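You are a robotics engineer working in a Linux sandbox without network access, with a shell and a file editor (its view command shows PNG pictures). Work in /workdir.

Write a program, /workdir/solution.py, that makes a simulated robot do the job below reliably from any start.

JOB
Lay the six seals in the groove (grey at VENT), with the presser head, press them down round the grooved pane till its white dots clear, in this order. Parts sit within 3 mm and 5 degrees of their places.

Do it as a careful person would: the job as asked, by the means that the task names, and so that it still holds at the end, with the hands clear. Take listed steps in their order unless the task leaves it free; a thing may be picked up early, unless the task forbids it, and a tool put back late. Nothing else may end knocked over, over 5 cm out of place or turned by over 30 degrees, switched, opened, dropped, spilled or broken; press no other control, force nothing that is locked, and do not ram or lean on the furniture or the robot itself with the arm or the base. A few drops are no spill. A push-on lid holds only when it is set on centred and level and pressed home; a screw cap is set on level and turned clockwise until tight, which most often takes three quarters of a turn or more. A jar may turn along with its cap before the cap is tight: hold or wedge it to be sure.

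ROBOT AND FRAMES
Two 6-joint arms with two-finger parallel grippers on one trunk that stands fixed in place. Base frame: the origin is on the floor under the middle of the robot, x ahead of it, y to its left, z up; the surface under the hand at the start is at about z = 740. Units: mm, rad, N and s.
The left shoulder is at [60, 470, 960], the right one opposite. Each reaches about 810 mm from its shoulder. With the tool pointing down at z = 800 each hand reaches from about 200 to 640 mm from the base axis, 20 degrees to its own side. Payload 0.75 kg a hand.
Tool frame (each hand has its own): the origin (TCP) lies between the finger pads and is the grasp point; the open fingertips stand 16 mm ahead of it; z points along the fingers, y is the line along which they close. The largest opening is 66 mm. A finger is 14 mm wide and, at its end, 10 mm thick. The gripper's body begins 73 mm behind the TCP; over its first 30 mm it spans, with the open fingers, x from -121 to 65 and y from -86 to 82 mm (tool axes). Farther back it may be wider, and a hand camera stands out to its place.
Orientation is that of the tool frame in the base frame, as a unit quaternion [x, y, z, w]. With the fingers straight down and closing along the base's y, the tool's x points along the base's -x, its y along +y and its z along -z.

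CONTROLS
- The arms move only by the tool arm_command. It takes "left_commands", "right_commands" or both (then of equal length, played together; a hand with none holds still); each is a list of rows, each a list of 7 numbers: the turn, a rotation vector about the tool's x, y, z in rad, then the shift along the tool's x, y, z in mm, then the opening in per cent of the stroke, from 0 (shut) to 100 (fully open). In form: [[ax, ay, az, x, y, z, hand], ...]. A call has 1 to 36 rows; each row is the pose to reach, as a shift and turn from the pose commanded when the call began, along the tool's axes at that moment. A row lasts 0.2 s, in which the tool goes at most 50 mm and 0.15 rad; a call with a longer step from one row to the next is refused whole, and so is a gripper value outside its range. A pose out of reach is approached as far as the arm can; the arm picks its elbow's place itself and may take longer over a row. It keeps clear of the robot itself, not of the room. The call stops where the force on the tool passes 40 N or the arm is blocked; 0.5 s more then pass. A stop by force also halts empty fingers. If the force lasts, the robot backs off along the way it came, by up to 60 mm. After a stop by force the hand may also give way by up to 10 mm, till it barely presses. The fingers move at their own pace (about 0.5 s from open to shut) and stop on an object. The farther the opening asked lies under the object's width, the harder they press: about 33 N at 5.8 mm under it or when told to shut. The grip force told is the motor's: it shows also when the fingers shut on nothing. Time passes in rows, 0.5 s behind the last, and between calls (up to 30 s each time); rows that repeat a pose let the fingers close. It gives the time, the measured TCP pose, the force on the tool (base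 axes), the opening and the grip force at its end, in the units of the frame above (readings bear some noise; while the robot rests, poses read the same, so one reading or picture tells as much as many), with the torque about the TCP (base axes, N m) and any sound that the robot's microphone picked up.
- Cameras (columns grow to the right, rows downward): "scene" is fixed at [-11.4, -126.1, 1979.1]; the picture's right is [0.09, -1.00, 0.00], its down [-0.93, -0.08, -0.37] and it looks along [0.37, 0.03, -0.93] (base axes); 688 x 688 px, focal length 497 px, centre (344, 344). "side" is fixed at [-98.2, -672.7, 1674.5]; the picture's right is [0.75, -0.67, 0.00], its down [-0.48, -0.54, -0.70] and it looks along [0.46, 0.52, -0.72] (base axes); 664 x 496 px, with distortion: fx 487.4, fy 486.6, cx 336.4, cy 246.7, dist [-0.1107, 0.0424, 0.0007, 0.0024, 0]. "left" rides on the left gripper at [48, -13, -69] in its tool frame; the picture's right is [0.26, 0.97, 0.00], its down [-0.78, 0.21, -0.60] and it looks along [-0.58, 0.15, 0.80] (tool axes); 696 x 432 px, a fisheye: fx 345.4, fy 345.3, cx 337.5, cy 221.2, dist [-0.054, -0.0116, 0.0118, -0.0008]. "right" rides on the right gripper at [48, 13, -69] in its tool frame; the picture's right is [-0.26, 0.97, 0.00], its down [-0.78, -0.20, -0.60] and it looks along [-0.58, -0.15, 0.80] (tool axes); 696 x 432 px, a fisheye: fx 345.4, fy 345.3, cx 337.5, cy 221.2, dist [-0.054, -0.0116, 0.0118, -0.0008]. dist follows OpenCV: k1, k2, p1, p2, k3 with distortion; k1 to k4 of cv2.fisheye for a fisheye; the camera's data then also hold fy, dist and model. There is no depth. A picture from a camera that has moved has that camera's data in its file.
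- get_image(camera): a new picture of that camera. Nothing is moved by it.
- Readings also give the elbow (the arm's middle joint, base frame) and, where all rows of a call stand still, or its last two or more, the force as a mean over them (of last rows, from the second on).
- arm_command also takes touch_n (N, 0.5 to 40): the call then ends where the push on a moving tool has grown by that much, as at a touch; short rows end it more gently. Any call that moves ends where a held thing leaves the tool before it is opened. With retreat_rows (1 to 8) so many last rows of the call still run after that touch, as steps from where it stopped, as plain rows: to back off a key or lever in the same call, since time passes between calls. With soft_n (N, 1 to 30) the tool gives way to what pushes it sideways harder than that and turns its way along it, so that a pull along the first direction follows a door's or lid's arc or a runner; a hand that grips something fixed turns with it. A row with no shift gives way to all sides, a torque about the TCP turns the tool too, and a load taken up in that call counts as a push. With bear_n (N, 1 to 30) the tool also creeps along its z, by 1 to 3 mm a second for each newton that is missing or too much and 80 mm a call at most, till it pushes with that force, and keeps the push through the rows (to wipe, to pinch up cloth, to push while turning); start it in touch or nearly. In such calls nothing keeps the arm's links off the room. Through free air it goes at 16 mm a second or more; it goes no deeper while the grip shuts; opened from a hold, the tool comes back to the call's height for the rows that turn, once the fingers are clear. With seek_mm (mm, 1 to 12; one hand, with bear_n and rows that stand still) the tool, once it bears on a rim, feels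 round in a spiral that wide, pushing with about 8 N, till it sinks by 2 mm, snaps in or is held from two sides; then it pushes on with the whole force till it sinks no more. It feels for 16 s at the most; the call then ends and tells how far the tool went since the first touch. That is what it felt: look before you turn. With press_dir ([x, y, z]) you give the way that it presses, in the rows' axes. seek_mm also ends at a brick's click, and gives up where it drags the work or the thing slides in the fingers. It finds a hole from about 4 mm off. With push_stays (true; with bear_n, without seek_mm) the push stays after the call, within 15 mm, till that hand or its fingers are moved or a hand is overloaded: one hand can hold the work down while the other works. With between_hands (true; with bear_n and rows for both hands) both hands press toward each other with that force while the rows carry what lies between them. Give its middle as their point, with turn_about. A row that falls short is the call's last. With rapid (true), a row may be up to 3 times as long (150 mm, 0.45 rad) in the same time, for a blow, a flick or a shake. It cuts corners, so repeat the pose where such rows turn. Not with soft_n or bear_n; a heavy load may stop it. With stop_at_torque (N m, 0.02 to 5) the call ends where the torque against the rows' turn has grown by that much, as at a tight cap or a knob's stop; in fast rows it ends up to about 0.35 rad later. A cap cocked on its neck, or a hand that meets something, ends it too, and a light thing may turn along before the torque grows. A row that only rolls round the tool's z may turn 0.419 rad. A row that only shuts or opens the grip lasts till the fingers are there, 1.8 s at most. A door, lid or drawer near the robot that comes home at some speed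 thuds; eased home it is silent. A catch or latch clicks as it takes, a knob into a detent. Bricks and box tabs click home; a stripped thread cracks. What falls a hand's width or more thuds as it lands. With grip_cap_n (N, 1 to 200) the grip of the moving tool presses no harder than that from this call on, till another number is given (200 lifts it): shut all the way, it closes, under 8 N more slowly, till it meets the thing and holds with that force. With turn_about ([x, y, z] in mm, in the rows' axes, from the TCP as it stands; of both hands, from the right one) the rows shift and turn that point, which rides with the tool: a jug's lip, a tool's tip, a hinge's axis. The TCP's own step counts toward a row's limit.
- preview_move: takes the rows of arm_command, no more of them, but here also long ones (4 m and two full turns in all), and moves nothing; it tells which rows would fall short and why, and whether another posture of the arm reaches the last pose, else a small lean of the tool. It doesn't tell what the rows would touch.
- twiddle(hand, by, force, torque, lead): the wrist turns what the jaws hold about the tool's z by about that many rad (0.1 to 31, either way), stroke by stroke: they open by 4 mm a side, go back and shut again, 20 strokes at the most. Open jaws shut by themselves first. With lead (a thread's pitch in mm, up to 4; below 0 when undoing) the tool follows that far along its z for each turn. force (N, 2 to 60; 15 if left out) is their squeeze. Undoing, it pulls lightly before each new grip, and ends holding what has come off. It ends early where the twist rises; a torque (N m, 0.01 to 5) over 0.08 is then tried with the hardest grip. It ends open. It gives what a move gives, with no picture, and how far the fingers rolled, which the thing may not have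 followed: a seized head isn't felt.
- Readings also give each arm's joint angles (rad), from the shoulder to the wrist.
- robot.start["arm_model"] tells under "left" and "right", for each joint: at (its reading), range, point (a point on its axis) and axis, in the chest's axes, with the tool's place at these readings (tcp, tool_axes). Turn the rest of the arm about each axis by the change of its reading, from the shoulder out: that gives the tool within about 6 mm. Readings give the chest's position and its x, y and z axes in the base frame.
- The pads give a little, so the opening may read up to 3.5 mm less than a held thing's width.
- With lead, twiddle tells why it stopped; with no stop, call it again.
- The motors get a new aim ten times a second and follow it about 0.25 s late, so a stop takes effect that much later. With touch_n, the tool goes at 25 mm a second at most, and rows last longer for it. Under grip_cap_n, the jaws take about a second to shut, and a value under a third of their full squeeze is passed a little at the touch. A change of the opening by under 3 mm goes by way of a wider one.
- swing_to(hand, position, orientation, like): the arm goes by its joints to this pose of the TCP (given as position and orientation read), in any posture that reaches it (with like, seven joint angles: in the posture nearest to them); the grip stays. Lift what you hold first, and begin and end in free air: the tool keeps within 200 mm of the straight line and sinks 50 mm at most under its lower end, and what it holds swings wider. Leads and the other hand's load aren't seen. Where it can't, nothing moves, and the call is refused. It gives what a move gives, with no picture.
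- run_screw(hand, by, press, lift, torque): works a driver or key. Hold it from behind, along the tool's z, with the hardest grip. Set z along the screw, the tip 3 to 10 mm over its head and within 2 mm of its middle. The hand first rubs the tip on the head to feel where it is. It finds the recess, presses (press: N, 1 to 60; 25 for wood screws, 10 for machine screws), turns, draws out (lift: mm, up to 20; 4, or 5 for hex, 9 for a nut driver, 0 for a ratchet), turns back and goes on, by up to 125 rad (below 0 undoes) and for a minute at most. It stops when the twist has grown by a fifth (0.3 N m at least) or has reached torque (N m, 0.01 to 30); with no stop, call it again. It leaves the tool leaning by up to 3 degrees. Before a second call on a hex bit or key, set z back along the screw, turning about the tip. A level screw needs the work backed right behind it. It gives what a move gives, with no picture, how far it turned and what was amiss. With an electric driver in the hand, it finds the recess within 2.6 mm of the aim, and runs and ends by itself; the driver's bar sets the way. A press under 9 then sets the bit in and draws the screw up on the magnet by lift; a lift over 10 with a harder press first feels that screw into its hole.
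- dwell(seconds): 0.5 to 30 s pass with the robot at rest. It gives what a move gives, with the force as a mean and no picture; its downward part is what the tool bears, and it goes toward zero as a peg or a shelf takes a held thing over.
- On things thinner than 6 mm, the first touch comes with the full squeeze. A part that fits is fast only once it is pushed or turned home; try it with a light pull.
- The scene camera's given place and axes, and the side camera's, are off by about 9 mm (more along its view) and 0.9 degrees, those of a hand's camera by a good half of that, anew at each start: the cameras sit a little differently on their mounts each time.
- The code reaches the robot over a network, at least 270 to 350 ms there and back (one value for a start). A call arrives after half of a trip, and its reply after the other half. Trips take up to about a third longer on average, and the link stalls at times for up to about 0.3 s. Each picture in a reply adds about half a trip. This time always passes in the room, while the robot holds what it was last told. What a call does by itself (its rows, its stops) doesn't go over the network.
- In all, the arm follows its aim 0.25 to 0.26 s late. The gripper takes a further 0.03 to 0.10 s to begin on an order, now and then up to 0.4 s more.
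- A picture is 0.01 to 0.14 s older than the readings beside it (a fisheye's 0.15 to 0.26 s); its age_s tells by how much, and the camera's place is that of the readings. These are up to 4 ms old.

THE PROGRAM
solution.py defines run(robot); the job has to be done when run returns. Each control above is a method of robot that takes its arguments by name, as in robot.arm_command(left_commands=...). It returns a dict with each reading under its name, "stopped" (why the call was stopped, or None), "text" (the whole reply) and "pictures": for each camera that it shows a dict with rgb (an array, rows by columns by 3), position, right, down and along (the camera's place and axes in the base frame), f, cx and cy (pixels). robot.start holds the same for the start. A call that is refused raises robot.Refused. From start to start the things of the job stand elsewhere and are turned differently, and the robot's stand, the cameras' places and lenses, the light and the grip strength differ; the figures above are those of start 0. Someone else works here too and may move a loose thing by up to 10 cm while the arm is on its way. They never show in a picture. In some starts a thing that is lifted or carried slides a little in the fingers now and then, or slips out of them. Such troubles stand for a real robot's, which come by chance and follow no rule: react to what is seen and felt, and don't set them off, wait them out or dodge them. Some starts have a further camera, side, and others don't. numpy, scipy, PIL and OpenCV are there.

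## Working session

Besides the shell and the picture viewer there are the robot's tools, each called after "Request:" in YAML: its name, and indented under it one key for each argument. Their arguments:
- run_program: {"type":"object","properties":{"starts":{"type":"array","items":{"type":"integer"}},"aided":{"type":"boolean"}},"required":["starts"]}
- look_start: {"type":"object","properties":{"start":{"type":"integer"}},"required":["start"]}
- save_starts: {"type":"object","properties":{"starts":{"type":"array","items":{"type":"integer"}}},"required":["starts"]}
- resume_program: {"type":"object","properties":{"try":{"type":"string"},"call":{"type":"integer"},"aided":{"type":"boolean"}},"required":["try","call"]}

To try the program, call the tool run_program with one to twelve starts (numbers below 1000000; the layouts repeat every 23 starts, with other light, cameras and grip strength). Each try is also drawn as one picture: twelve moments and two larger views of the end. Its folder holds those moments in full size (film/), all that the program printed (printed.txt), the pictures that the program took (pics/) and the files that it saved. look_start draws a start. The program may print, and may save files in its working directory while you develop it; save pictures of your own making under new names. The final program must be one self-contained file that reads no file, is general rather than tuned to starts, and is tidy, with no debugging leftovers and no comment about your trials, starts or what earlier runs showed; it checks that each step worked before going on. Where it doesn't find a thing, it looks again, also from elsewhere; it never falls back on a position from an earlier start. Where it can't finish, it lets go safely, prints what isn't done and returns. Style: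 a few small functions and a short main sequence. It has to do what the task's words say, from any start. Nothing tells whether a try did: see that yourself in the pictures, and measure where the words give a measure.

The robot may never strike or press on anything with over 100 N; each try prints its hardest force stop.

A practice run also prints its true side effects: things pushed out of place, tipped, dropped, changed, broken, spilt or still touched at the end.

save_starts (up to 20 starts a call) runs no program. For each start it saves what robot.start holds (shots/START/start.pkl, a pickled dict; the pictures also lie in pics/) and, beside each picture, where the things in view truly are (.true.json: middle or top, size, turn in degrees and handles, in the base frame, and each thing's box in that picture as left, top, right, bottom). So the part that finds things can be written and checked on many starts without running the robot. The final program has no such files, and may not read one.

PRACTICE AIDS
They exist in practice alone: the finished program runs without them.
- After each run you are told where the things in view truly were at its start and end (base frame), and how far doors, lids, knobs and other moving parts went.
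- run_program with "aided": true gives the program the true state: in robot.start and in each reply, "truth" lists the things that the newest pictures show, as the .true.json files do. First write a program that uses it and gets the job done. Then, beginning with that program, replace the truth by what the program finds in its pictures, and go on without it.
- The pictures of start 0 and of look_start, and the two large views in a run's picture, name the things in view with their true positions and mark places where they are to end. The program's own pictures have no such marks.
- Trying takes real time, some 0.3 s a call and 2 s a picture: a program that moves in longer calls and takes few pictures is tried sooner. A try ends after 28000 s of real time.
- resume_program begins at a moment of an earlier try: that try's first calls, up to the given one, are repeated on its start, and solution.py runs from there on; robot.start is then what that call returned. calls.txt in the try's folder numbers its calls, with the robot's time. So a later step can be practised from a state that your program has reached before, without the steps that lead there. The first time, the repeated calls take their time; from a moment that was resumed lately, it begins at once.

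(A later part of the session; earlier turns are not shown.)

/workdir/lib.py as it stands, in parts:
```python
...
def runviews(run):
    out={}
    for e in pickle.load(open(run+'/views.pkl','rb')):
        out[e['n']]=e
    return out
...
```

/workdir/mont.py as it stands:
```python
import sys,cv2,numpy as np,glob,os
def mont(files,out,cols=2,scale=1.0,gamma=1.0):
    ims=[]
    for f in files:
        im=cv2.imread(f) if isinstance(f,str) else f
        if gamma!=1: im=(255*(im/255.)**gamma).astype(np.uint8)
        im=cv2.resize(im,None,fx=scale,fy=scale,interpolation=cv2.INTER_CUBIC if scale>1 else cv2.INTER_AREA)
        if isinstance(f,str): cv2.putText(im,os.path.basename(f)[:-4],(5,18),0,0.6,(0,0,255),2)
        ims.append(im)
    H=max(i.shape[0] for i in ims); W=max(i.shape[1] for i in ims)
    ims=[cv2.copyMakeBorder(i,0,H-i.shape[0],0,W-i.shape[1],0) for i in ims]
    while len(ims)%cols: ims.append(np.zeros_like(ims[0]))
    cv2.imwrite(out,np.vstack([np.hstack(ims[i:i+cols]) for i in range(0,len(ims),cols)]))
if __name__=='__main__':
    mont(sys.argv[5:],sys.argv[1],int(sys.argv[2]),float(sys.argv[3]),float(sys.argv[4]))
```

```bash
cd /workdir; cat src/f_bench.py src/g_plan.py
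```

```text
# ---------------------------------------------------------------- the bench

def downward(heading, lean):
    """A hand that points down, its camera at the back, its fingers leaning forward to the heading."""
    return flat(0, 0, 0, heading) @ pose(turn=(0, np.pi - lean, 0))


def fit_pane(view, guess, shift, turn, reaches=(5, 3, 2, 1.5, 1)):
    pane, share, count = fit(view, guess, lambda eye: PANE_OUTLINE, [shift] * 3 + [turn] * 3, reaches, inv(guess) @ view.camera)
    note("pane", share, count, difference(pane, guess), view=view, items=[(pane, pane_outline)])
    if share < 0.4 or count < 30:
        raise Trouble("the hand's camera can't make out the groove")
    return pane


class Bench:
    """The two arms and what is known of the pane and the things round it."""

    def __init__(self, robot):
        self.robot, self.arms = robot, [Arm(robot, side) for side in ("left", "right")]
        self.cameras = [name for name in ("scene", "side") if name in robot.start["pictures"]]
        self.things, self.laid = [], {}
        self.pane = spot_pane(View(robot.start["pictures"]["scene"]))[0]
        self.ground = np.full(GRID.shape[:2], TABLE)

    def heights(self, without=None):
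        """How high things stand on the table, as a map."""
        heights = self.ground.copy()
        for thing in [*self.things, *self.laid.values()]:
            if thing is without:
                continue
            if thing.kind == "presser":
                parts = [(thing.pose[:3, 3], DISC_RADIUS, DISC_TOP), (thing.pose[:3, 3], KNOB_RADIUS, KNOB_TOP)]
            else:
                parts = [(middle_line(thing), 6, SEAL_HEIGHT)]
            for line, radius, top in parts:
                under = distance_map(line) < radius + 3
                heights[under] = np.maximum(heights[under], line[..., 2].max() + top)
        return heights

    def find_pane(self):
        for arm in self.arms:
            self.park(arm)
        for name in 2 * self.cameras:
            view = View(self.robot.get_image(camera=name)["pictures"][name])
            pane, score = spot_pane(view)
            if score > 0.6:
                self.pane = pane @ flat(0, 0, 0, np.pi * (vent_sign(view, pane) < 0))
                self.map_table(view)
                self.arms.sort(key=lambda arm: np.linalg.norm(arm.shoulder - pane[:3, 3]))
                return
        raise Trouble("the pane is not in sight")

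    def map_table(self, view):
        """Maps what stands fixed: the pane, the hoses of its holder, and large things such as the leaflet."""
        table, covered = spot_table(view, self.pane)
        local = (GRID - self.pane[:2, 3]) @ self.pane[:2, :2]
        hoses = (local[..., 0] > 110) & (local[..., 0] < 215) & (np.abs(local[..., 1]) < 70)
        covered = morph(covered, cv2.MORPH_DILATE, 25) > 0
        depth = CELL * cv2.distanceTransform(covered.astype(np.uint8), cv2.DIST_L2, 5)
        self.ground = TABLE + np.minimum(3 * depth, 280) + 20 * hoses
        self.ground[beyond_pane(self.pane, GRID) < 1.5] = PANE_TOP
        reach = np.min([np.linalg.norm(GRID - arm.shoulder[:2], axis=2) for arm in self.arms], axis=0)
        self.allowed = (morph(table & ~covered, cv2.MORPH_ERODE, 20) > 0) & ~hoses & (reach < 790)

    def fixed_view(self, name):
        """A picture from a fixed camera, shifted so that the pane lies where the hands found it."""
        view = View(self.robot.get_image(camera=name)["pictures"][name])
        view.camera[:2, 3] += self.pane[:2, 3] - spot_pane(view, self.pane)[0][:2, 3]
        return view

    def spot(self, view, allowed=True):
        allowed = allowed & self.allowed
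        return spot_seals(view, self.pane, allowed, self.laid.values()) + spot_presser(view, allowed)

    def travel(self, arm, hand, load=None):
        """Goes to a pose by a way that clears what stands on the table."""
        goal, heights = arm.solve(hand), self.heights(load and load[0])
        points = hand_points(arm.opening)
        if load:
            points = np.vstack([points, apply(load[1], pieces_of(load[0].kind).reshape(-1, 3)[::7])])

        def room(bow):
            tools = arm.route(arm.joints + arm.errors[:6], goal + arm.errors[:6], bow, np.linspace(0.04, 0.96, 24))
            return min(20, *(clearance(heights, apply(tool, points)) for tool in tools)) - bow / 40

        arm.drive(goal, bow=max((0, 60, 120, 180), key=room))

    def park(self, arm):
        """Folds an arm and turns it away from the pane, out of the way and out of the cameras' sight."""
        toward = self.pane[:2, 3] - arm.shoulder[:2]
        bearing = np.arctan2(toward[1], toward[0]) + np.sign(arm.shoulder[1]) * 115 * DEG
        rest = flat(*arm.shoulder[:2], arm.shoulder[2] + 30, bearing) @ pose((290, 0, 0)) @ downward(0, 0)
        if np.linalg.norm(arm.hand()[:3, 3] - rest[:3, 3]) > 120:
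            self.travel(arm, rest)

    def viewpoints(self, arm, points, count):
        """Easy hand poses, as unlike each other as can be, from which the camera sees one of the points."""
        heights, body, found = self.heights(), hand_points(STROKE), []
        for point, far, heading, lean in itertools.product(points, (190, 260, 330), np.arange(12) * 30, (0, 15, 30, 45)):
            hand = pose(point) @ downward(heading * DEG, lean * DEG) @ pose((0.34 * far - 48, 0, 69 - 0.94 * far))
            if arm.strain(hand) < 0.4 and clearance(heights, apply(hand, body)) > 55:
                found.append((lean + far / 4, hand))
        found = [hand for _, hand in sorted(found, key=lambda entry: entry[0])[:120]]
        joints = np.array([arm.joints_for(hand) * [2, 2, 2, 2, 2, 0.7] for hand in found])
        chosen = [int(np.abs(joints[:, 5]).argmin())] if found else []
        while len(chosen) < min(count, len(found)):
            chosen.append(int(np.linalg.norm(joints[:, None] - joints[chosen], axis=2).min(1).argmax()))
        return [found[k] for k in sorted(chosen, key=lambda k: joints[k, 5])]

    def calibrate(self):
        """Finds each camera's seat from the fingers in its pictures, and the arms' errors from the pane."""
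        sightings, prior = [], self.pane
        for arm in self.arms:
            seats, before = [], len(sightings)
            for hand in self.viewpoints(arm, apply(self.pane, [[0, y, 0] for y in (0, 60, -60, 120, -120)]), 5):
                self.travel(arm, hand)
                view = arm.picture()
                view.camera = arm.told_mount
                fingers, share, _ = fit(view, np.eye(4), finger_outline(arm.gap), [4] * 3 + [0.01] * 3, (14, 10, 7, 5, 3, 1.5, 1))
                note("fingers", share, difference(fingers, np.eye(4)))
                if share > 0.6:
                    seats.append(difference(fingers, np.eye(4)))
                    arm.mount = inv(pose(*np.median(seats, axis=0).reshape(2, 3))) @ arm.told_mount
                view = arm.look(view)
                try:
                    pane = fit_pane(view, spot_pane(view, self.pane)[0], 15, 0.1, (12, 12, 8, 5, 3, 2, 1.5, 1))
                except Trouble:
                    continue
                sightings.append((arm, arm.joints, inv(pane) @ view.camera))
                self.solve_errors(sightings, prior)
            self.park(arm)
            if len(sightings) - before < 2:
                raise Trouble(f"the {arm.side} hand's camera can't make out the pane")
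        self.map_table(self.fixed_view(self.cameras[0]))

    def solve_errors(self, sightings, prior):
        usual = np.r_[20, 20, 2 * DEG, 2 * [*np.array([1, 1, 1, 3, 1.5, 2]) * DEG, 1.5, 1.5, 1.5, *[0.4 * DEG] * 3]]

        def misses(x):
            x = x * usual
            self.pane = prior @ flat(x[0], x[1], 0, x[2])
            self.arms[0].errors, self.arms[1].errors = x[3:].reshape(2, 12)
            gaps = [difference(arm.hand(q) @ arm.mount, self.pane @ camera) for arm, q, camera in sightings]
            return np.r_[x / usual, (gaps / np.repeat([1.0, 0.2 * DEG], 3)).ravel()]

        r = misses(least_squares(misses, np.zeros(len(usual)), loss="soft_l1", f_scale=2).x)
        note("solve", np.abs(r[27:]).reshape(-1, 6).max(1), self.pane[:2, 3], self.arms[0].errors[:6] / DEG, self.arms[1].errors[:6] / DEG)


def clearance(heights, points):
    return (points[:, 2] - heights[cells(points)]).min()
# ---------------------------------------------------------------- planning

@dataclass
class Plan:
    cost: float
    arm: Arm
    grip: np.ndarray        # the hand in the thing's frame
    gap: float              # the opening with which the fingers go round it
    target: np.ndarray


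def seal_grip(kind, s, heading, lean):
    tips = station(kind, s) @ pose((0, 0, 6 + 4 * abs(np.sin(lean)))) @ downward(heading, lean)
    return tips @ pose((0, 0, -FINGERTIP))


def grips(arm, kind, exact):
    """Ways to hold a thing, with their costs. For exact work the camera must see a seal's near end."""
    found = []
    if kind == "presser":
        for heading, lean in itertools.product(np.arange(0, 360, 15) * DEG, np.arange(0, 46, 9) * DEG):
            tips = pose((0, 0, DISC_TOP + 2 + 12 * np.sin(lean))) @ downward(heading, lean)
            found.append((1.5 * lean, tips @ pose((0, 0, -FINGERTIP))))
        return sorted(found, key=lambda entry: entry[0])
    half = HALF_LENGTH[kind]
    for s, heading, lean in itertools.product(np.arange(6 - half, half - 5, 4), (0, np.pi), np.array([0, 12, 24, 35, -12, -24]) * DEG):
        grip = seal_grip(kind, s, heading, lean)
        near_end = apply(inv(grip) @ station(kind, -half * np.cos(heading)), SEAL_HEIGHT * UP)
        if not exact or (abs(s) < 42 and arm.sees(near_end)):
            found.append((abs(s) / 25 + abs(lean) * (1.5 if lean > 0 else 2.5), grip))
    return sorted(found, key=lambda entry: entry[0])


def effort(arm, hand, heights, kind):
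    """The cost of having the open hand at a pose, and the widest opening that has room there."""
    for extra, cost in ((28, 0), (18, 0.3), (8, 1.5)):
        gap = extra + (2 * KNOB_RADIUS if kind == "presser" else 12)
        if clearance(heights, apply(hand, hand_points(gap))) > 1:
            return cost + 2 * arm.strain(hand) ** 2, gap - 4 * (extra > 8)
    return np.inf, 0


def usable(arm, kind, places, choices, heights, most):
    """The cheapest of the grips that work at one of the places: (cost, grip, gap, place)."""
    found = []
    for cost, grip in choices:
        if len(found) >= most and cost >= found[most - 1][0]:
            break
        (extra, gap), place = min(((effort(arm, place @ grip, heights, kind), place) for place in places),
                                  key=lambda entry: entry[0][0])
        if extra < np.inf:
            found = sorted(found + [(cost + extra, grip, gap, place)], key=lambda entry: entry[0])
    return found[:most]


def plan_move(arm, thing, holds, heights):
    """The best way to take a thing, among holds that are known to work at their targets; or None."""
    found = usable(arm, thing.kind, [thing.pose], [entry[:2] for entry in holds], heights, 1)
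    if not found:
        return None
    cost, grip, gap, _ = found[0]
    return Plan(cost, arm, grip, gap, next(entry[3] for entry in holds if entry[1] is grip))


def free_places(bench, thing, heights):
    """Places on the bare table for a thing, those in easiest reach of both arms first."""
    room = CELL * cv2.distanceTransform((bench.allowed & (heights <= TABLE)).astype(np.uint8), cv2.DIST_L2, 5)
    spots = GRID[::7, ::7][room[::7, ::7] > 25]
    reach = np.max([np.linalg.norm(spots - arm.shoulder[:2], axis=1) for arm in bench.arms], axis=0)
    if np.linalg.norm(thing.pose[:3, 3] - bench.arms[0].shoulder) < 560:
        reach = np.linalg.norm(spots - thing.pose[:2, 3], axis=1)
    for spot, yaw in itertools.product(spots[np.argsort(reach)[:120]], np.arange(0, 360, 30) * DEG):
        place = Thing(thing.kind, flat(*spot, TABLE, yaw))
        if thing.kind == "presser":
            if room[cells(spot)] > DISC_RADIUS + 22:
                yield place
        elif room[cells(middle_line(place))].min() > 24:
            yield place


def choose(bench, thing, arm, targets, exact):
    """Plans the next move that brings a thing toward one of the targets, where arm is to set it down."""
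    heights = bench.heights(thing)
    holds = usable(arm, thing.kind, targets, grips(arm, thing.kind, exact), heights, 60)
    direct = plan_move(arm, thing, holds, heights)
    if direct and direct.cost < 4.5:
        return direct
    options = [direct] if direct else []
    for first in bench.arms:
        takes = usable(first, thing.kind, [thing.pose], grips(first, thing.kind, False), heights, 10)
        tries = 0
        for place in free_places(bench, thing, heights) if takes else ():
            there = usable(first, thing.kind, [place.pose], [entry[:2] for entry in takes], heights, 1)
            onward = there and plan_move(arm, place, holds[:24], heights)
            if onward:
                cost, grip, _, _ = there[0]
                gap = next(entry[2] for entry in takes if entry[1] is grip)
                options.append(Plan(3 + 0.5 * cost + onward.cost, first, grip, gap, place.pose))
                tries += 1
                if tries == 12:
                    break
    return min(options, key=lambda plan: plan.cost, default=None)


def slot_targets(bench, index):
    kind, slot = SLOTS[index]
    return [bench.pane @ slot @ flat(0, 0, 0, yaw) for yaw in ((0,) if kind == "corner" else (0, np.pi))]
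```

```bash
cd /workdir; cat src/h_skills.py exp/dbg.py exp/e6.py lib.py
```

```text
# ---------------------------------------------------------------- measuring with a hand's camera

def best_fit(view, kind, starts, doubt, reaches, pivot=np.eye(4)):
    """The fit, from several starts, that matches the most of a thing's outline."""
    fits = [fit(view, start, outline_of(kind), doubt, reaches, pivot) for start in starts]
    return max(fits, key=lambda entry: entry[1] * entry[2])


def mask_others(bench, view, thing):
    for other in [*bench.things, *bench.laid.values()]:
        if other is not thing:
            view.hide(pieces_of(other.kind), other.pose)


def measure(bench, view, thing, wide):
    """Fits a loose thing's pose near where it is thought to be."""
    if thing.pose[2, 3] < TABLE + 12:
        view.hide(PANE_SLAB, bench.pane)
    if thing.kind == "presser":
        starts, doubt = [thing.pose], [8, 8, 2, 0.01, 0.01, 1e-4]
    else:
        starts, doubt = [thing.pose @ station(thing.kind, s) for s in ((0, -5, 5) if wide else (0,))], [6, 6, 1.5, 0.01, 0.01, 0.1]
    found, share, count = best_fit(view, thing.kind, starts, doubt, (7, 5, 3, 2, 1.5) if wide else (4, 3, 2, 1))
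    note("measure", thing.kind, share, count, difference(found, thing.pose), apply(found, [0, 16.5 * (thing.kind == "corner"), 0]), true(thing.kind, found), view=view, items=[(found, outline_of(thing.kind))])
    if share < 0.5 or count < 18:
        raise Trouble(f"the {thing.kind} is not where it was")
    thing.pose = found


def inspect(bench, plan, thing):
    """Looks at a thing from above its grip, and finds it anew."""
    arm, hand = plan.arm, thing.pose @ plan.grip
    heights, body = bench.heights(), hand_points(STROKE)
    stands = [raised(hand @ pose((x, 0, -back)), up) for x, back, up in ((30, 100, 0), (30, 70, 20), (10, 100, 0), (30, 30, 60), (0, 20, 60))]
    arm.opening = STROKE
    bench.travel(arm, min(stands, key=lambda T: max(arm.strain(T), 0.5) + 9 * (clearance(heights, apply(T, body)) < 20)))
    view = arm.look()
    near = np.linalg.norm(GRID - thing.pose[:2, 3], axis=2) < 190
    seen = [other for other in bench.spot(view, near) if other.kind == thing.kind]
    note("spot", [(t.kind, t.pose[:3, 3].round(), round(getattr(t, "score", 0))) for t in seen])
    seen = min(seen, key=lambda other: np.linalg.norm(centre(other) - centre(thing)), default=None)
    if seen is None or np.linalg.norm(centre(seen) - centre(thing)) > 40:
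        raise Trouble(f"the {thing.kind} is not where it was")
    if thing.kind == "presser":
        seen.pose[:3, :3] = thing.pose[:3, :3]
    thing.pose = seen.pose
    measure(bench, view, thing, True)


def centre(thing):
    return thing.pose[:3, 3] if thing.kind == "presser" else middle_line(thing).mean(0)


def measure_held(arm, view, thing, held):
    """Fits the pose, in the hand, of the thing between the fingers."""
    hand, pivot = arm.hand(), inv(held) @ pose((0, 0, FINGERTIP - 4))
    starts = [hand @ held]
    if thing.kind != "presser":
        starts += [hand @ held @ station(thing.kind, s) for s in (-8, -4, 4, 8)]
        starts += [hand @ held @ pivot @ pose((0, 0, z), (0, tilt, 0)) @ inv(pivot) for z, tilt in ((3, 0), (0, 0.07), (0, -0.07))]
    found, share, count = best_fit(view, thing.kind, starts, [3, 0.5, 1.2, 0.008, 0.03, 0.03], (3, 2, 1, 0.7), pivot)
    d = difference(inv(hand) @ found @ pivot, held @ pivot)
    note("held", share, count, d[:3], d[3:] / DEG, view=view, items=[(found, outline_of(thing.kind))])
    if share < 0.45 or count < 12:
        raise Trouble(f"the {thing.kind} is not as it was in the fingers")
    return inv(hand) @ found


# ---------------------------------------------------------------- taking and setting down

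def settle(arm, hand, within=1.0):
    for _ in range(3):
        arm.move(hand, 8)
        if np.abs(difference(arm.hand(), hand)[:3]).max() < within:
            return


def way_out(bench, thing):
    """The shortest shift that brings a seal out from under the pane's edge."""
    line = middle_line(thing)
    shifts = (far * way for far in range(0, 140, 4) for way in circle(24))
    return next(shift for shift in shifts if beyond_pane(bench.pane, line + shift).min() > 14)


def take(bench, plan, thing):
    """Grips a thing and lifts it. Gives its pose in the hand."""
    arm = plan.arm
    arm.opening = STROKE
    bench.travel(arm, raised(thing.pose @ plan.grip, 45 if thing.kind == "presser" else 32))
    measure(bench, arm.look(), thing, False)
    hand = thing.pose @ plan.grip
    arm.opening = plan.gap
    settle(arm, raised(hand, 26), 1.5)
    arm.move(hand, 8)
    if np.abs(difference(arm.hand(), hand)[:3]).max() > 1.2:
        settle(arm, hand)
    arm.fingers(0)
    width = 2 * KNOB_RADIUS if thing.kind == "presser" else 12
    note("gripped", arm.gap, difference(arm.hand(), hand)[:3])
    if not width - 4.5 < arm.gap < width + 3:
        raise Trouble(f"the fingers missed the {thing.kind}")
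    miss = inv(arm.hand()) @ hand
    held = pose((miss[0, 3], 0, miss[2, 3]), (0, turn_of(miss)[1], 0)) @ inv(plan.grip)
    if thing.kind != "presser" and thing.pose[2, 3] < TABLE + 12:
        shift = way_out(bench, thing)
        if shift.any():
            arm.move(pose(shift + 1.5 * UP) @ arm.hand(), 10)
    arm.move(raised(arm.hand(), TABLE + CARRY - thing.pose[2, 3]), 20)
    return held


def release(arm, gap):
    arm.fingers(gap)
    arm.move(raised(arm.hand(), 50), 15, learn=False)


def set_down(bench, plan, thing, held):
    """Stands a held thing on the table."""
    arm = plan.arm
    bench.travel(arm, raised(plan.target, CARRY) @ inv(held), (thing, held))
    held = measure_held(arm, arm.look(), thing, held)
    arm.move(raised(plan.target, 8) @ inv(held), 20)
    arm.move(raised(plan.target, -2) @ inv(held), 3, learn=False)
    thing.pose = plan.target
    release(arm, arm.gap + 14)


# ---------------------------------------------------------------- laying a seal

def hide_laid(bench, view, pane):
    for index, other in bench.laid.items():
        view.hide(pieces_of(other.kind), pane @ SLOTS[index][1])


def sight(bench, arm, seal, held, pane):
    """One picture gives both the seal's pose in the hand and the pane's pose."""
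    view = arm.look()
    held = measure_held(arm, view, seal, held)
    hide_laid(bench, view, pane)
    view.hide(pieces_of(seal.kind), arm.hand() @ held)
    return held, fit_pane(view, pane, 2, 0.01)


def offsets(kind, seal, place):
    """How far points along a seal lie from their places: along, across and above."""
    frames = STATIONS[kind][::6]
    return (inv(place @ frames) @ seal @ frames)[:, :3, 3]


def steer(arm, seal, held, target):
    for _ in range(5):
        arm.nudge(target, held)
        if (np.abs(offsets(seal.kind, arm.hand() @ held, target)).max(0) < [0.7, 1.0, 2]).all():
            break


def rub_in(arm, seal, held, place):
    """Presses lightly and works the seal to and fro, so that its foot finds the groove between the dividers."""
    toward = -np.sign(offsets(seal.kind, arm.hand() @ held, place)[:, 0].mean())
    tool, rows = arm.forward(arm.led(arm.solve(raised(place, -2.5) @ inv(held)), arm.SHOULDER)), np.arange(1, 23)
    size = np.interp(rows, [0, 15, 22], [1, 1, 0])
    ways = np.sin(rows[:, None] * [0.6, 1.15, 1.7]) * [8 * toward, 4, 0.02] * size[:, None]
    arm.play([place @ station(seal.kind, along) @ flat(0, across, 0, yaw) @ inv(place) @ tool for along, across, yaw in ways])


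def lay(bench, plan, seal, grasp):
    arm, slot = plan.arm, inv(bench.pane) @ plan.target
    beside = flat(*-28 * np.sign(slot[:3, 1] @ slot[:3, 3]) * slot[:2, 1], 0, 0) @ slot
    bench.travel(arm, raised(bench.pane @ beside, TABLE + CARRY - plan.target[2, 3]) @ inv(grasp), (seal, grasp))
    held, pane = sight(bench, arm, seal, grasp, bench.pane)

    def rep(tag, pic=False):
        if pic: arm.picture()
        off = offsets(seal.kind, arm.hand() @ held, pane @ slot)
        note("OFF", tag, off[[0, len(off) // 2, -1]].round(1).tolist(), arm.force.round(), true(seal.kind, arm.hand() @ held) if pic else '')
        return off
    for attempt in range(3):
        arm.move(raised(pane @ beside, 24) @ inv(held), 10)
        held, pane = sight(bench, arm, seal, grasp, pane)
        arm.move(raised(pane @ slot, 24) @ inv(held), 10)
        for height in (19, 8):
            steer(arm, seal, held, raised(pane @ slot, height))
            rep(height)
        arm.nudge(raised(pane @ slot, -1), held, learn=False)
        off = rep("down", True)
        if (np.abs(off[:, :2]) < 1.1).all() and off[:, 2].mean() < 0.6:
            break
        rub_in(arm, seal, held, pane @ slot)
        off = rep("rubbed", True)
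        if (np.abs(off[:, :2]) < 2.2).all() and off[:, 2].mean() < 2:
            break
        arm.move(raised(arm.hand(), 26), 8, learn=False)
    seal.pose = plan.target
    release(arm, 24)
    arm.fingers(STROKE)
    view = arm.look()
    found, share, count = fit(view, pane @ slot, outline_of(seal.kind), [2, 2, 2, 0.02, 0.02, 0.03], (3, 2, 1, 0.7))
    hide_laid(bench, view, pane)
    view.hide(pieces_of(seal.kind), found)
    pane = fit_pane(view, pane, 2, 0.01)
    off = offsets(seal.kind, found, pane @ slot)
    note("OFF after", share, count, off[[0, len(off) // 2, -1]].round(1).tolist(), true(seal.kind, found), view=view, items=[(found, outline_of(seal.kind))])


def bring(bench, thing, arm, targets, exact):
    """Makes the next move of a thing toward the targets. Gives the plan, and the grip if it ends in arm's hand."""
    plan, looked = choose(bench, thing, arm, targets, exact), None
    while plan and plan.arm is not looked:
        looked = plan.arm
        for other in bench.arms:
            if other is not looked:
                bench.park(other)
        inspect(bench, plan, thing)
        plan = choose(bench, thing, arm, targets, exact)
    if not plan:
        raise Trouble(f"no way was found to take the {thing.kind}")
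    note("PLAN", thing.kind, plan.arm.side, plan.cost, plan.grip[:3, 3].round(), "lean", np.arcsin(-plan.grip[2, 0]) / DEG, plan.gap, plan.target[:3, 3].round())
    held = take(bench, plan, thing)
    if any(plan.target is target for target in targets):
        return plan, held
    set_down(bench, plan, thing, held)
    return plan, None
import pickle, time, traceback
np.set_printoptions(precision=2, suppress=True, linewidth=220)
_OUT=[None]; _N=[0]; _LAST={}; _VIEWS=[]
def note(*a, view=None, items=()):
    if _OUT[0] is None: _OUT[0]=open('out.txt','w')
    tag=''
    if view is not None:
        _N[0]+=1; tag='[v%d]'%_N[0]
        _VIEWS.append(dict(n=_N[0],tag=a[0],call=_LAST.get('pic'),index=_LAST.get('npic',0)-1,camera=view.camera.copy(),hidden=np.packbits(view.hidden),truth=_LAST.get('truth'),
              items=[(T.copy(),ol(inv(T)@view.camera[:,3])[0]) for T,ol in items]))
    print('#%d t%.0f'%(_LAST.get('call',0),_LAST.get('t',0)),tag,*[('%.2f'%x if isinstance(x,(float,np.floating)) else x) for x in a],file=_OUT[0],flush=True)
def true(kind,near):
    tr=[t for t in _LAST.get('truth') or [] if t['name'].startswith(kind)]
    if not tr: return ''
    t=min(tr,key=lambda t:np.linalg.norm(np.array(t['centre'][:2])-near[:2,3]))
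    return 'TRUE %s yaw %s tilt %s z %s'%(t['centre'],t['yaw'],t['tilt'],t['foot_top_z'])
class Spy:
    def __init__(s,r): s._r=r; s.start=r.start; s.Refused=r.Refused
    def __getattr__(s,name):
        f=getattr(s._r,name)
        def g(**kw):
            r=f(**kw); _LAST['call']=_LAST.get('call',0)+1
            if 't' in r: _LAST['t']=r['t']
            if r.get('truth'): _LAST['truth']=r['truth']
            if name=='get_image': _LAST['pic']=(_LAST['call'],kw['camera']); _LAST['npic']=_LAST.get('npic',0)+1
            if r.get('stopped'): note('STOP',r['stopped'])
            if 'sound' in r.get('text','') or 'heard' in r.get('text',''): note('SOUND',[l for l in r['text'].split('\n') if 'sound' in l or 'heard' in l])
            return r
        return g
_drive=Arm.drive
def _spy_drive(self,goal,pace=40.0,bow=0.0,learn=True):
    q0=self.joints
    _drive(self,goal,pace,bow,learn)
    d=difference(self.hand(),self.hand(goal))
    note('   drive',self.side[0],self.hand()[:3,3].round(0),'bow',bow,'err',d[:3].round(1),(d[3:]/DEG).round(1),'way',((goal-q0)*1000).round().astype(int),'dq',((self.joints-goal)*1000).round().astype(int),'lag',((self.refine(self.joints,self.aim)-self.joints)*1000).round().astype(int),'F',self.force.round().astype(int),'w',self.gap)
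Arm.drive=_spy_drive
_run=run
def run(robot):
    try: _run(Spy(robot))
    except Exception:
        note(traceback.format_exc()); print(traceback.format_exc()[-600:])
    finally:
        pickle.dump(_VIEWS,open('views.pkl','wb'))
def run(robot):
    bench=Bench(robot)
    bench.find_pane()
    bench.calibrate()
    bench.things=bench.spot(bench.fixed_view('scene'))
    note([(t.kind,t.pose[:3,3].round()) for t in bench.things])
    arm=bench.arms[0]
    for i,(kind,slot) in enumerate(SLOTS):
        tg=slot_targets(bench,i)
        loose=[t for t in bench.things if t.kind==kind]
        seal=min(loose,key=lambda t:getattr(choose(bench,t,arm,tg,True),'cost',99))
        note('=== SLOT',i)
        for _ in range(3):
            plan,held=bring(bench,seal,arm,tg,True)
            if held is not None: break
        lay(bench,plan,seal,held)
        bench.things.remove(seal); bench.laid[i]=seal
    bench.park(arm)
    pickle.dump(dict(pane=bench.pane,things=[(t.kind,t.pose) for t in bench.things],ground=bench.ground,allowed=bench.allowed,arms=[dict(side=a.side,errors=a.errors,mount=a.mount,told_mount=a.told_mount,sag=a.sag,aim=a.aim,opening=a.opening) for a in bench.arms]),open('state.pkl','wb'))
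import pickle,glob,sys,os
for _f in sorted(glob.glob('/workdir/src/[a-y]_*.py')): exec(compile(open(_f).read(),_f,'exec'))
np.set_printoptions(precision=2, suppress=True, linewidth=200)
from mont import mont
def oldpics(run):
    out=[]
    for e in pickle.load(open(run+'/log.pkl','rb')):
        if e['kind']=='pic':
            v=View(e['reply']['pictures'][e['cam']]); v.e=e; v.raw=e['reply']['pictures'][e['cam']]['rgb']; out.append(v)
    return out
def draw(v,items,s=2,gamma=0.7,hid=True):
    im=(255*(np.clip(v.raw,0,255)/255.)**gamma).astype(np.uint8)[:,:,::-1].copy()
    if hid: im[v.hidden>0]=im[v.hidden>0]//2+np.array([60,0,60],np.uint8)
    im=cv2.resize(im,None,fx=s,fy=s,interpolation=cv2.INTER_CUBIC)
    for T,ol in items:
        P=ol(inv(T)@v.camera[:,3])[0]
        for p in v.project(P,T): cv2.circle(im,tuple(np.round(((p+.5)*s-.5)*16).astype(int).tolist()),20,(0,0,255),-1,cv2.LINE_AA,4)
    return im
def tool(r,side):
    T=np.eye(4);T[:3,:3]=Rotation.from_quat(r[side+'_orientation']).as_matrix();T[:3,3]=r[side+'_position'];return T
class Fake:
    def __init__(s,k): s.start=pickle.load(open('/workdir/shots/%d/start.pkl'%k,'rb'))
def truth(k): return json.load(open('/workdir/shots/%d/pics/000_scene.true.json'%k))['things']
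import json,time
def note(*a,**k): pass
def runviews(run):
    out={}
    for e in pickle.load(open(run+'/views.pkl','rb')):
        out[e['n']]=e
    return out
def loadview(run,e):
    calls=[int(l.split()[0]) for l in open(run+'/calls.txt') if 'get_image' in l]
    files=[x[:-5] for x in sorted(glob.glob(run+'/pics/*.json'),key=lambda x:int(os.path.basename(x).split('_')[0])) if not os.path.basename(x).startswith('000') and 'true' not in x]
    f=files[e['index']] if 'index' in e else files[calls.index(e['call'][0])]; p=json.load(open(f+'.json')); p['rgb']=cv2.imread(f+'.png')[:,:,::-1].copy()
    v=View(p); v.raw=p['rgb']; v.camera=e['camera']; v.hidden=np.unpackbits(e['hidden'])[:v.hidden.size].reshape(v.hidden.shape); v.e=e
    return v
def show(run,ns,cols=2,s=1.4,crop=None):
    E=runviews(run); ims=[]
    for n in ns:
        v=loadview(run,E[n]); im=draw(v,[(T,(lambda eye,P=P:[P])) for T,P in E[n]['items']],s)
        if crop: im=im[int(crop[0]*s):int(crop[1]*s),int(crop[2]*s):int(crop[3]*s)].copy()
        cv2.putText(im,'%d %s'%(n,E[n]['tag']),(5,20),0,0.7,(0,0,255),2); ims.append(im)
    mont(ims,'v/a.png',cols)
```

```bash
cd /workdir; ls runs/015_start0/pics runs/015_start0/film; cat runs/015_start0/printed.txt | tail -20; cat runs/015_start0/calls.txt | tail -30; cat mont.py
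```

```text
runs/015_start0/film:
00_0s.png
01_31s.png
02_57s.png
03_83s.png
04_120s.png
05_149s.png
06_197s.png
07_246s.png
08_309s.png
09_383s.png
10_485s.png
11_541s.png

runs/015_start0/pics:
259_right.json
259_right.png
261_right.json
261_right.png
268_right.json
268_right.png
278_left.json
278_left.png
280_left.json
280_left.png
286_left.json
286_left.png
287_scene.json
287_scene.png
291_left.json
291_left.png
294_left.json
294_left.png
297_left.json
297_left.png
300_left.json
300_left.png
303_left.json
303_left.png
307_left.json
307_left.png
309_left.json
309_left.png
310_scene.json
310_scene.png
238 492.0 s get_image
239 494.4 s arm_command
240 496.7 s arm_command
241 498.2 s arm_command
242 500.5 s arm_command
243 504.1 s arm_command
244 504.4 s get_image
245 505.1 s get_image
246 507.4 s arm_command
247 508.7 s arm_command
248 511.1 s dwell
249 511.4 s get_image
250 513.1 s arm_command
251 515.5 s dwell
252 515.9 s get_image
253 518.2 s arm_command
254 520.5 s dwell
255 520.9 s get_image
256 523.4 s arm_command
257 525.8 s dwell
258 526.2 s get_image
259 528.9 s arm_command
260 531.3 s dwell
261 531.7 s get_image
262 534.4 s arm_command
263 536.7 s dwell
264 537.1 s get_image
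265 539.8 s arm_command
266 540.2 s get_image
267 540.8 s get_image
import sys,cv2,numpy as np,glob,os
def mont(files,out,cols=2,scale=1.0,gamma=1.0):
    ims=[]
    for f in files:
        im=cv2.imread(f) if isinstance(f,str) else f
        if gamma!=1: im=(255*(im/255.)**gamma).astype(np.uint8)
        im=cv2.resize(im,None,fx=scale,fy=scale,interpolation=cv2.INTER_CUBIC if scale>1 else cv2.INTER_AREA)
        if isinstance(f,str): cv2.putText(im,os.path.basename(f)[:-4],(5,18),0,0.6,(0,0,255),2)
        ims.append(im)
    H=max(i.shape[0] for i in ims); W=max(i.shape[1] for i in ims)
    ims=[cv2.copyMakeBorder(i,0,H-i.shape[0],0,W-i.shape[1],0) for i in ims]
    while len(ims)%cols: ims.append(np.zeros_like(ims[0]))
    cv2.imwrite(out,np.vstack([np.hstack(ims[i:i+cols]) for i in range(0,len(ims),cols)]))
if __name__=='__main__':
    mont(sys.argv[5:],sys.argv[1],int(sys.argv[2]),float(sys.argv[3]),float(sys.argv[4]))
```

View /workdir/runs/015_start0/film.png

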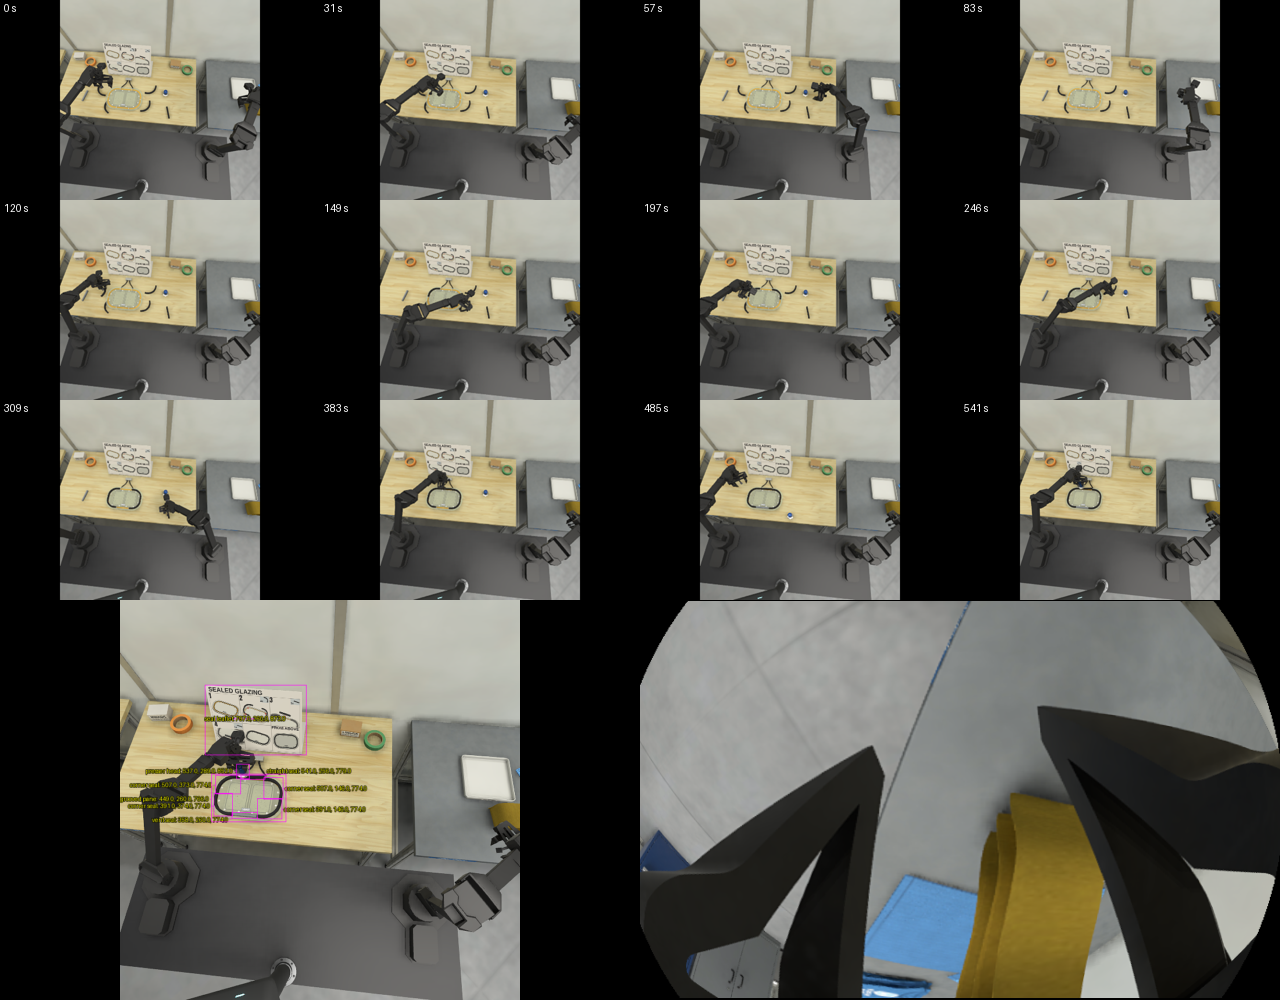

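```bash
cd /workdir; P=runs/015_start0/pics; python mont.py v/a.png 2 1.0 0.7 $P/286_left.png $P/291_left.png $P/294_left.png $P/297_left.png $P/300_left.png $P/303_left.png $P/307_left.png $P/309_left.png
```

```text
(no output)
```

View /workdir/v/a.png

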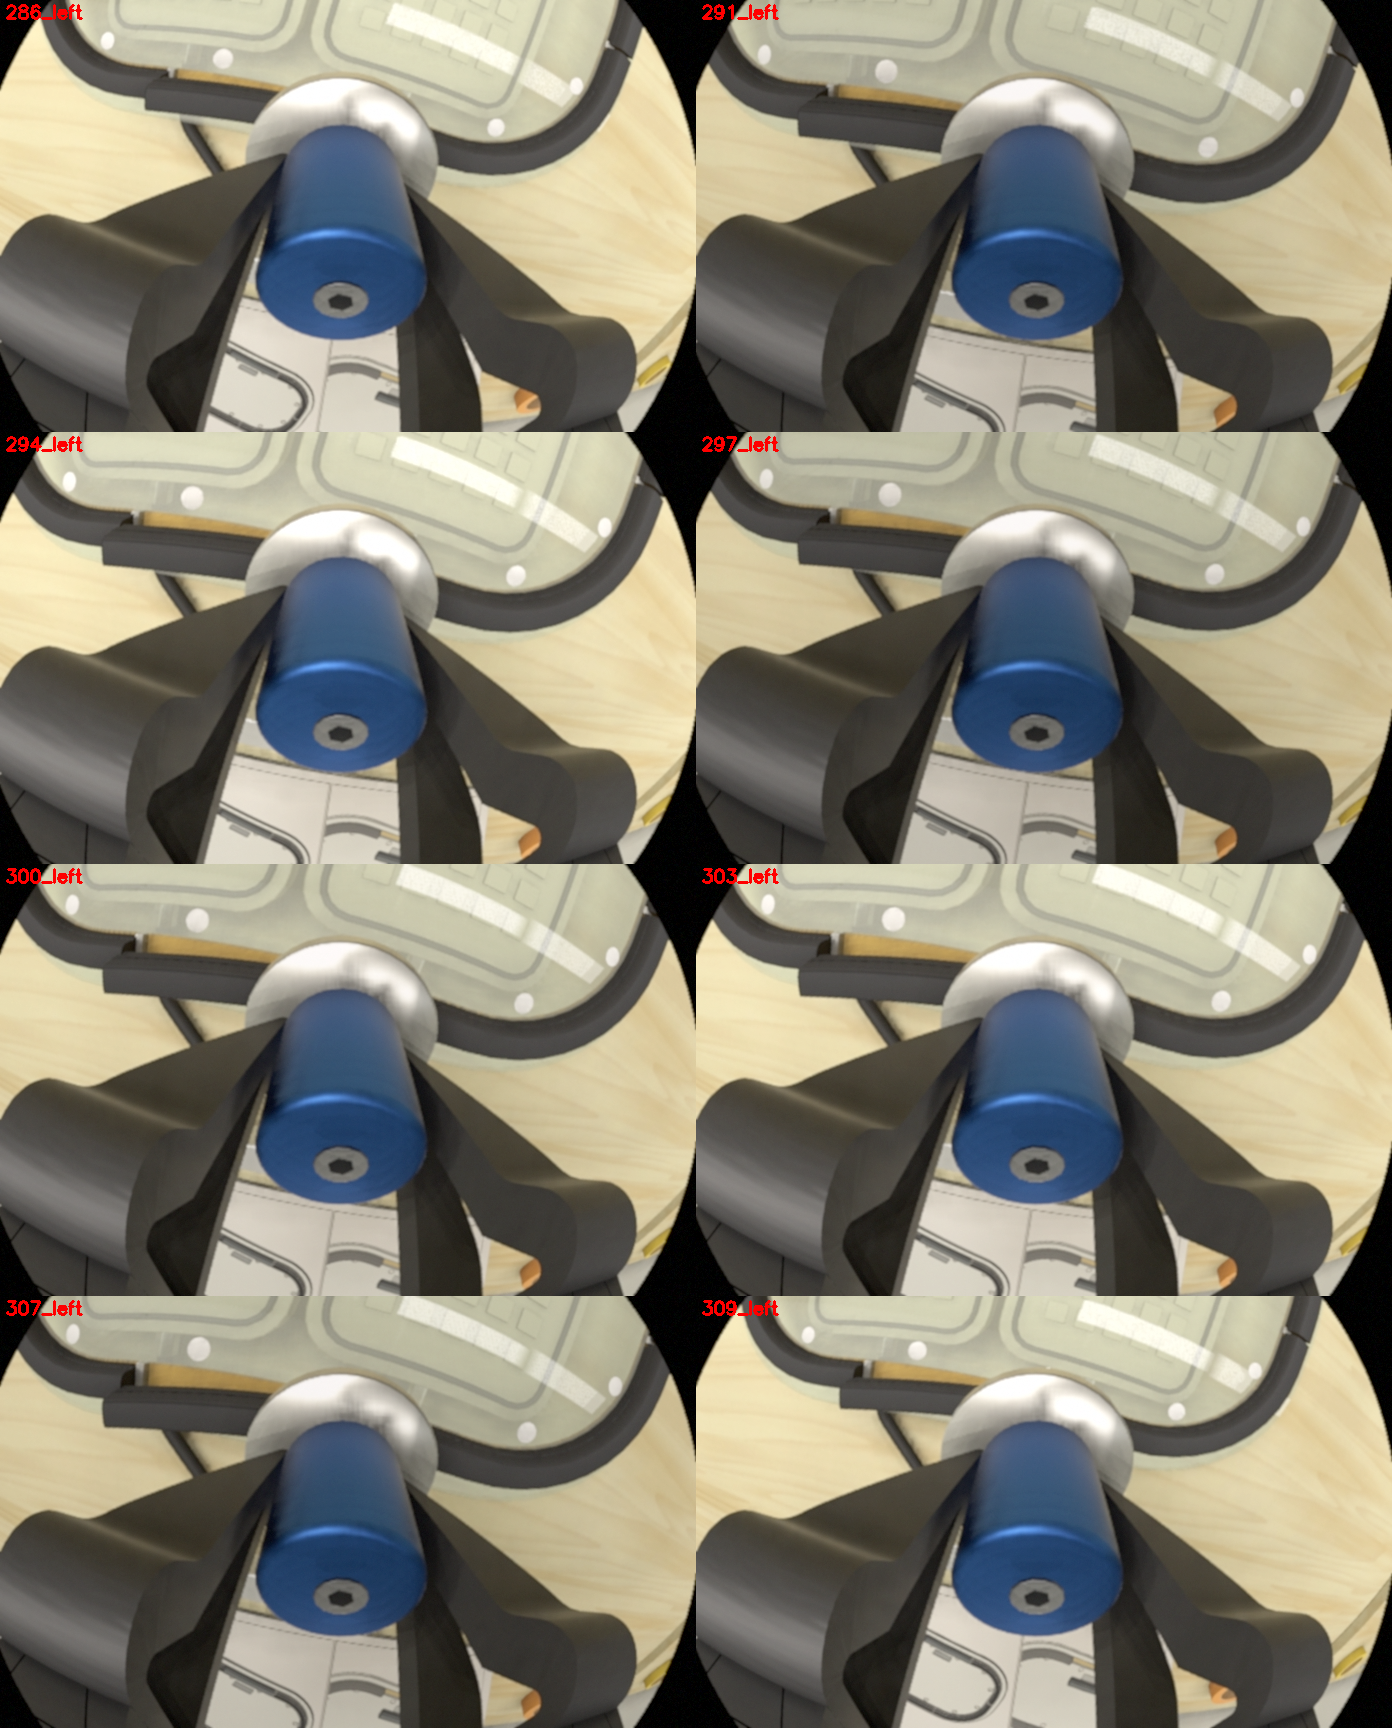

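```bash
cd /workdir; python - <<'E'
from lib import *
E=runviews('runs/015_start0')
for n,e in E.items():
    print(n,e['call'],[(t['name'],t['centre'],t['yaw'],t['tilt']) for t in e['truth'] or [] if 'straight' in t['name'] or 'vent' in t['name']])
E=runviews('runs/014_start0')
for n,e in list(E.items())[-16:]:
    print(n,e['tag'],e['call'],[(t['name'],t['centre'],t['yaw'],t['tilt']) for t in e['truth'] or [] if 'straight' in t['name'] or 'vent' in t['name']])
E
grep -E "OFF (d|r|a)|SLOT|PLAN|STOP|SOUND|gripped|Trouble|Error" runs/014_start0/out.txt | tail -14; cat runs/015_start0/printed.txt; diff <(head -216 runs/015_start0/calls.txt) <(head -216 runs/014_start0/calls.txt) | head
```

```text
1 (3, 'right') [('straight seal', [539.0, 258.0, 779.0], 90.0, 6), ('vent seal', [358.0, 260.0, 774.0], 90.0, 0)]
2 (5, 'right') [('straight seal', [539.0, 258.0, 779.0], 90.0, 6), ('vent seal', [358.0, 260.0, 774.0], 90.0, 0)]
3 (11, 'right') [('straight seal', [539.0, 258.0, 779.0], 90.0, 6), ('vent seal', [358.0, 260.0, 774.0], 90.0, 0)]
4 (20, 'left') [('straight seal', [539.0, 258.0, 779.0], 90.0, 6), ('vent seal', [358.0, 260.0, 774.0], 90.0, 0)]
5 (22, 'left') [('straight seal', [539.0, 258.0, 779.0], 90.0, 6), ('vent seal', [358.0, 260.0, 774.0], 90.0, 0)]
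6 (28, 'left') [('straight seal', [539.0, 258.0, 779.0], 90.0, 6), ('vent seal', [358.0, 260.0, 774.0], 90.0, 0)]
46 measure (166, 'left') [('straight seal', [294.0, 8.0, 748.0], 90.0, 0), ('vent seal', [450.0, 635.0, 748.0], -10.0, 0)]
47 measure (168, 'left') [('straight seal', [294.0, 8.0, 748.0], 90.0, 0), ('vent seal', [450.0, 635.0, 748.0], -10.0, 0)]
48 held (177, 'left') [('straight seal', [511.0, 255.0, 818.0], 90.0, 1), ('vent seal', [450.0, 635.0, 748.0], -10.0, 0)]
49 pane (177, 'left') [('straight seal', [511.0, 255.0, 818.0], 90.0, 1), ('vent seal', [450.0, 635.0, 748.0], -10.0, 0)]
50 held (179, 'left') [('straight seal', [510.0, 259.0, 799.0], 90.0, 0), ('vent seal', [450.0, 635.0, 748.0], -10.0, 0)]
51 pane (179, 'left') [('straight seal', [510.0, 259.0, 799.0], 90.0, 0), ('vent seal', [450.0, 635.0, 748.0], -10.0, 0)]
52 pane (191, 'left') [('straight seal', [539.0, 260.0, 774.0], 90.0, 0), ('vent seal', [450.0, 635.0, 748.0], -10.0, 0)]
53 OFF after (191, 'left') [('straight seal', [539.0, 260.0, 774.0], 90.0, 0), ('vent seal', [450.0, 635.0, 748.0], -10.0, 0)]
54 measure (193, 'left') [('straight seal', [539.0, 260.0, 774.0], 90.0, 0), ('vent seal', [450.0, 635.0, 748.0], -10.0, 0)]
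55 measure (195, 'left') [('straight seal', [539.0, 260.0, 774.0], 90.0, 0), ('vent seal', [450.0, 635.0, 748.0], -10.0, 0)]
56 held (203, 'left') [('straight seal', [539.0, 260.0, 774.0], 90.0, 0), ('vent seal', [390.0, 261.0, 818.0], 90.0, 1)]
57 pane (203, 'left') [('straight seal', [539.0, 260.0, 774.0], 90.0, 0), ('vent seal', [390.0, 261.0, 818.0], 90.0, 1)]
58 held (205, 'left') [('straight seal', [539.0, 260.0, 774.0], 90.0, 0), ('vent seal', [389.0, 261.0, 798.0], 91.0, 4)]
59 pane (205, 'left') [('straight seal', [539.0, 260.0, 774.0], 90.0, 0), ('vent seal', [389.0, 261.0, 798.0], 91.0, 4)]
60 pane (214, 'left') [('straight seal', [539.0, 260.0, 774.0], 90.0, 0), ('vent seal', [359.0, 260.0, 774.0], 90.0, 0)]
61 OFF after (214, 'left') [('straight seal', [539.0, 260.0, 774.0], 90.0, 0), ('vent seal', [359.0, 260.0, 774.0], 90.0, 0)]
#139 t285  OFF rubbed [[1.5, 0.6, -1.3], [1.8, 0.1, -1.2], [1.5, -0.5, -1.3]] [ 0. -2. 10.] TRUE [391.0, 146.0, 774.0] yaw 136.0 tilt 1 z [766.0, 783.0]
#143 t291 [v42] OFF after 0.88 73 [[0.9, -1.4, 1.8], [0.5, 0.0, 0.7], [0.9, 1.4, 0.9]] TRUE [391.0, 146.0, 774.0] yaw 136.0 tilt 0 z [766.0, 781.0]
#143 t291  === SLOT 4
#147 t307  PLAN straight right 3.32 [-0.  0. 22.] lean 0.00 36 [291.   3. 740.]
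#154 t319  gripped 11.00 [ 0.61 -0.36 -0.6 ]
#166 t352  PLAN straight left 0.32 [-8.  0. 22.] lean 0.00 36 [540. 252. 766.]
#174 t365  gripped 10.70 [ 0.91 -1.29  3.29]
#187 t385  OFF down [[-0.2, -0.2, -0.2], [-0.2, -0.4, -0.4], [-0.2, -0.6, -0.6]] [ 2. -1.  3.] TRUE [539.0, 260.0, 774.0] yaw 90.0 tilt 1 z [766.0, 782.0]
#191 t391 [v53] OFF after 1.00 84 [[-0.2, -0.4, 1.3], [-0.2, -0.6, 1.6], [-0.2, -0.8, 2.0]] TRUE [539.0, 260.0, 774.0] yaw 90.0 tilt 0 z [766.0, 781.0]
#191 t391  === SLOT 5
#193 t396  PLAN vent left 0.32 [-8.  0. 22.] lean 0.00 36 [360. 253. 766.]
#199 t406  gripped 10.60 [-1.04 -0.76 -1.12]
#210 t429  OFF down [[-0.3, 0.2, -0.1], [-0.3, -0.1, -0.1], [-0.3, -0.5, -0.1]] [-1.  0.  6.] TRUE [359.0, 260.0, 774.0] yaw 90.0 tilt 0 z [766.0, 781.0]
#214 t434 [v61] OFF after 0.92 77 [[1.1, 0.1, 1.1], [1.1, -0.3, 1.6], [1.1, -0.6, 2.0]] TRUE [359.0, 260.0, 774.0] yaw 90.0 tilt 0 z [766.0, 781.0]
2,216c2,216
< 2 9.3 s arm_command
< 3 9.7 s get_image
< 4 16.7 s arm_command
< 5 20.8 s arm_command
< 6 21.2 s get_image
< 7 24.5 s arm_command
< 8 24.7 s get_image
< 9 31.2 s arm_command
< 10 32.3 s arm_command
```

```bash
cd /workdir; python - <<'E'
import cv2,numpy as np
from mont import mont
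ims=[]
for f in ['runs/014_start0/film/11_443s.png','runs/015_start0/film/09_383s.png','runs/015_start0/film/10_485s.png','runs/015_start0/pics/287_scene.png']:
    import glob,os
    if not os.path.exists(f): f=sorted(glob.glob(os.path.dirname(f)+'/*'))[-1]
    im=cv2.imread(f); print(f,im.shape)
    ims.append(cv2.resize(im[260:400,130:320],None,fx=4,fy=4,interpolation=cv2.INTER_CUBIC))
mont(ims,'v/a.png',2)
E
```

```text
runs/014_start0/film/11_443s.png (400, 640, 3)
runs/015_start0/film/09_383s.png (400, 640, 3)
runs/015_start0/film/10_485s.png (400, 640, 3)
runs/015_start0/pics/287_scene.png (688, 688, 3)
```

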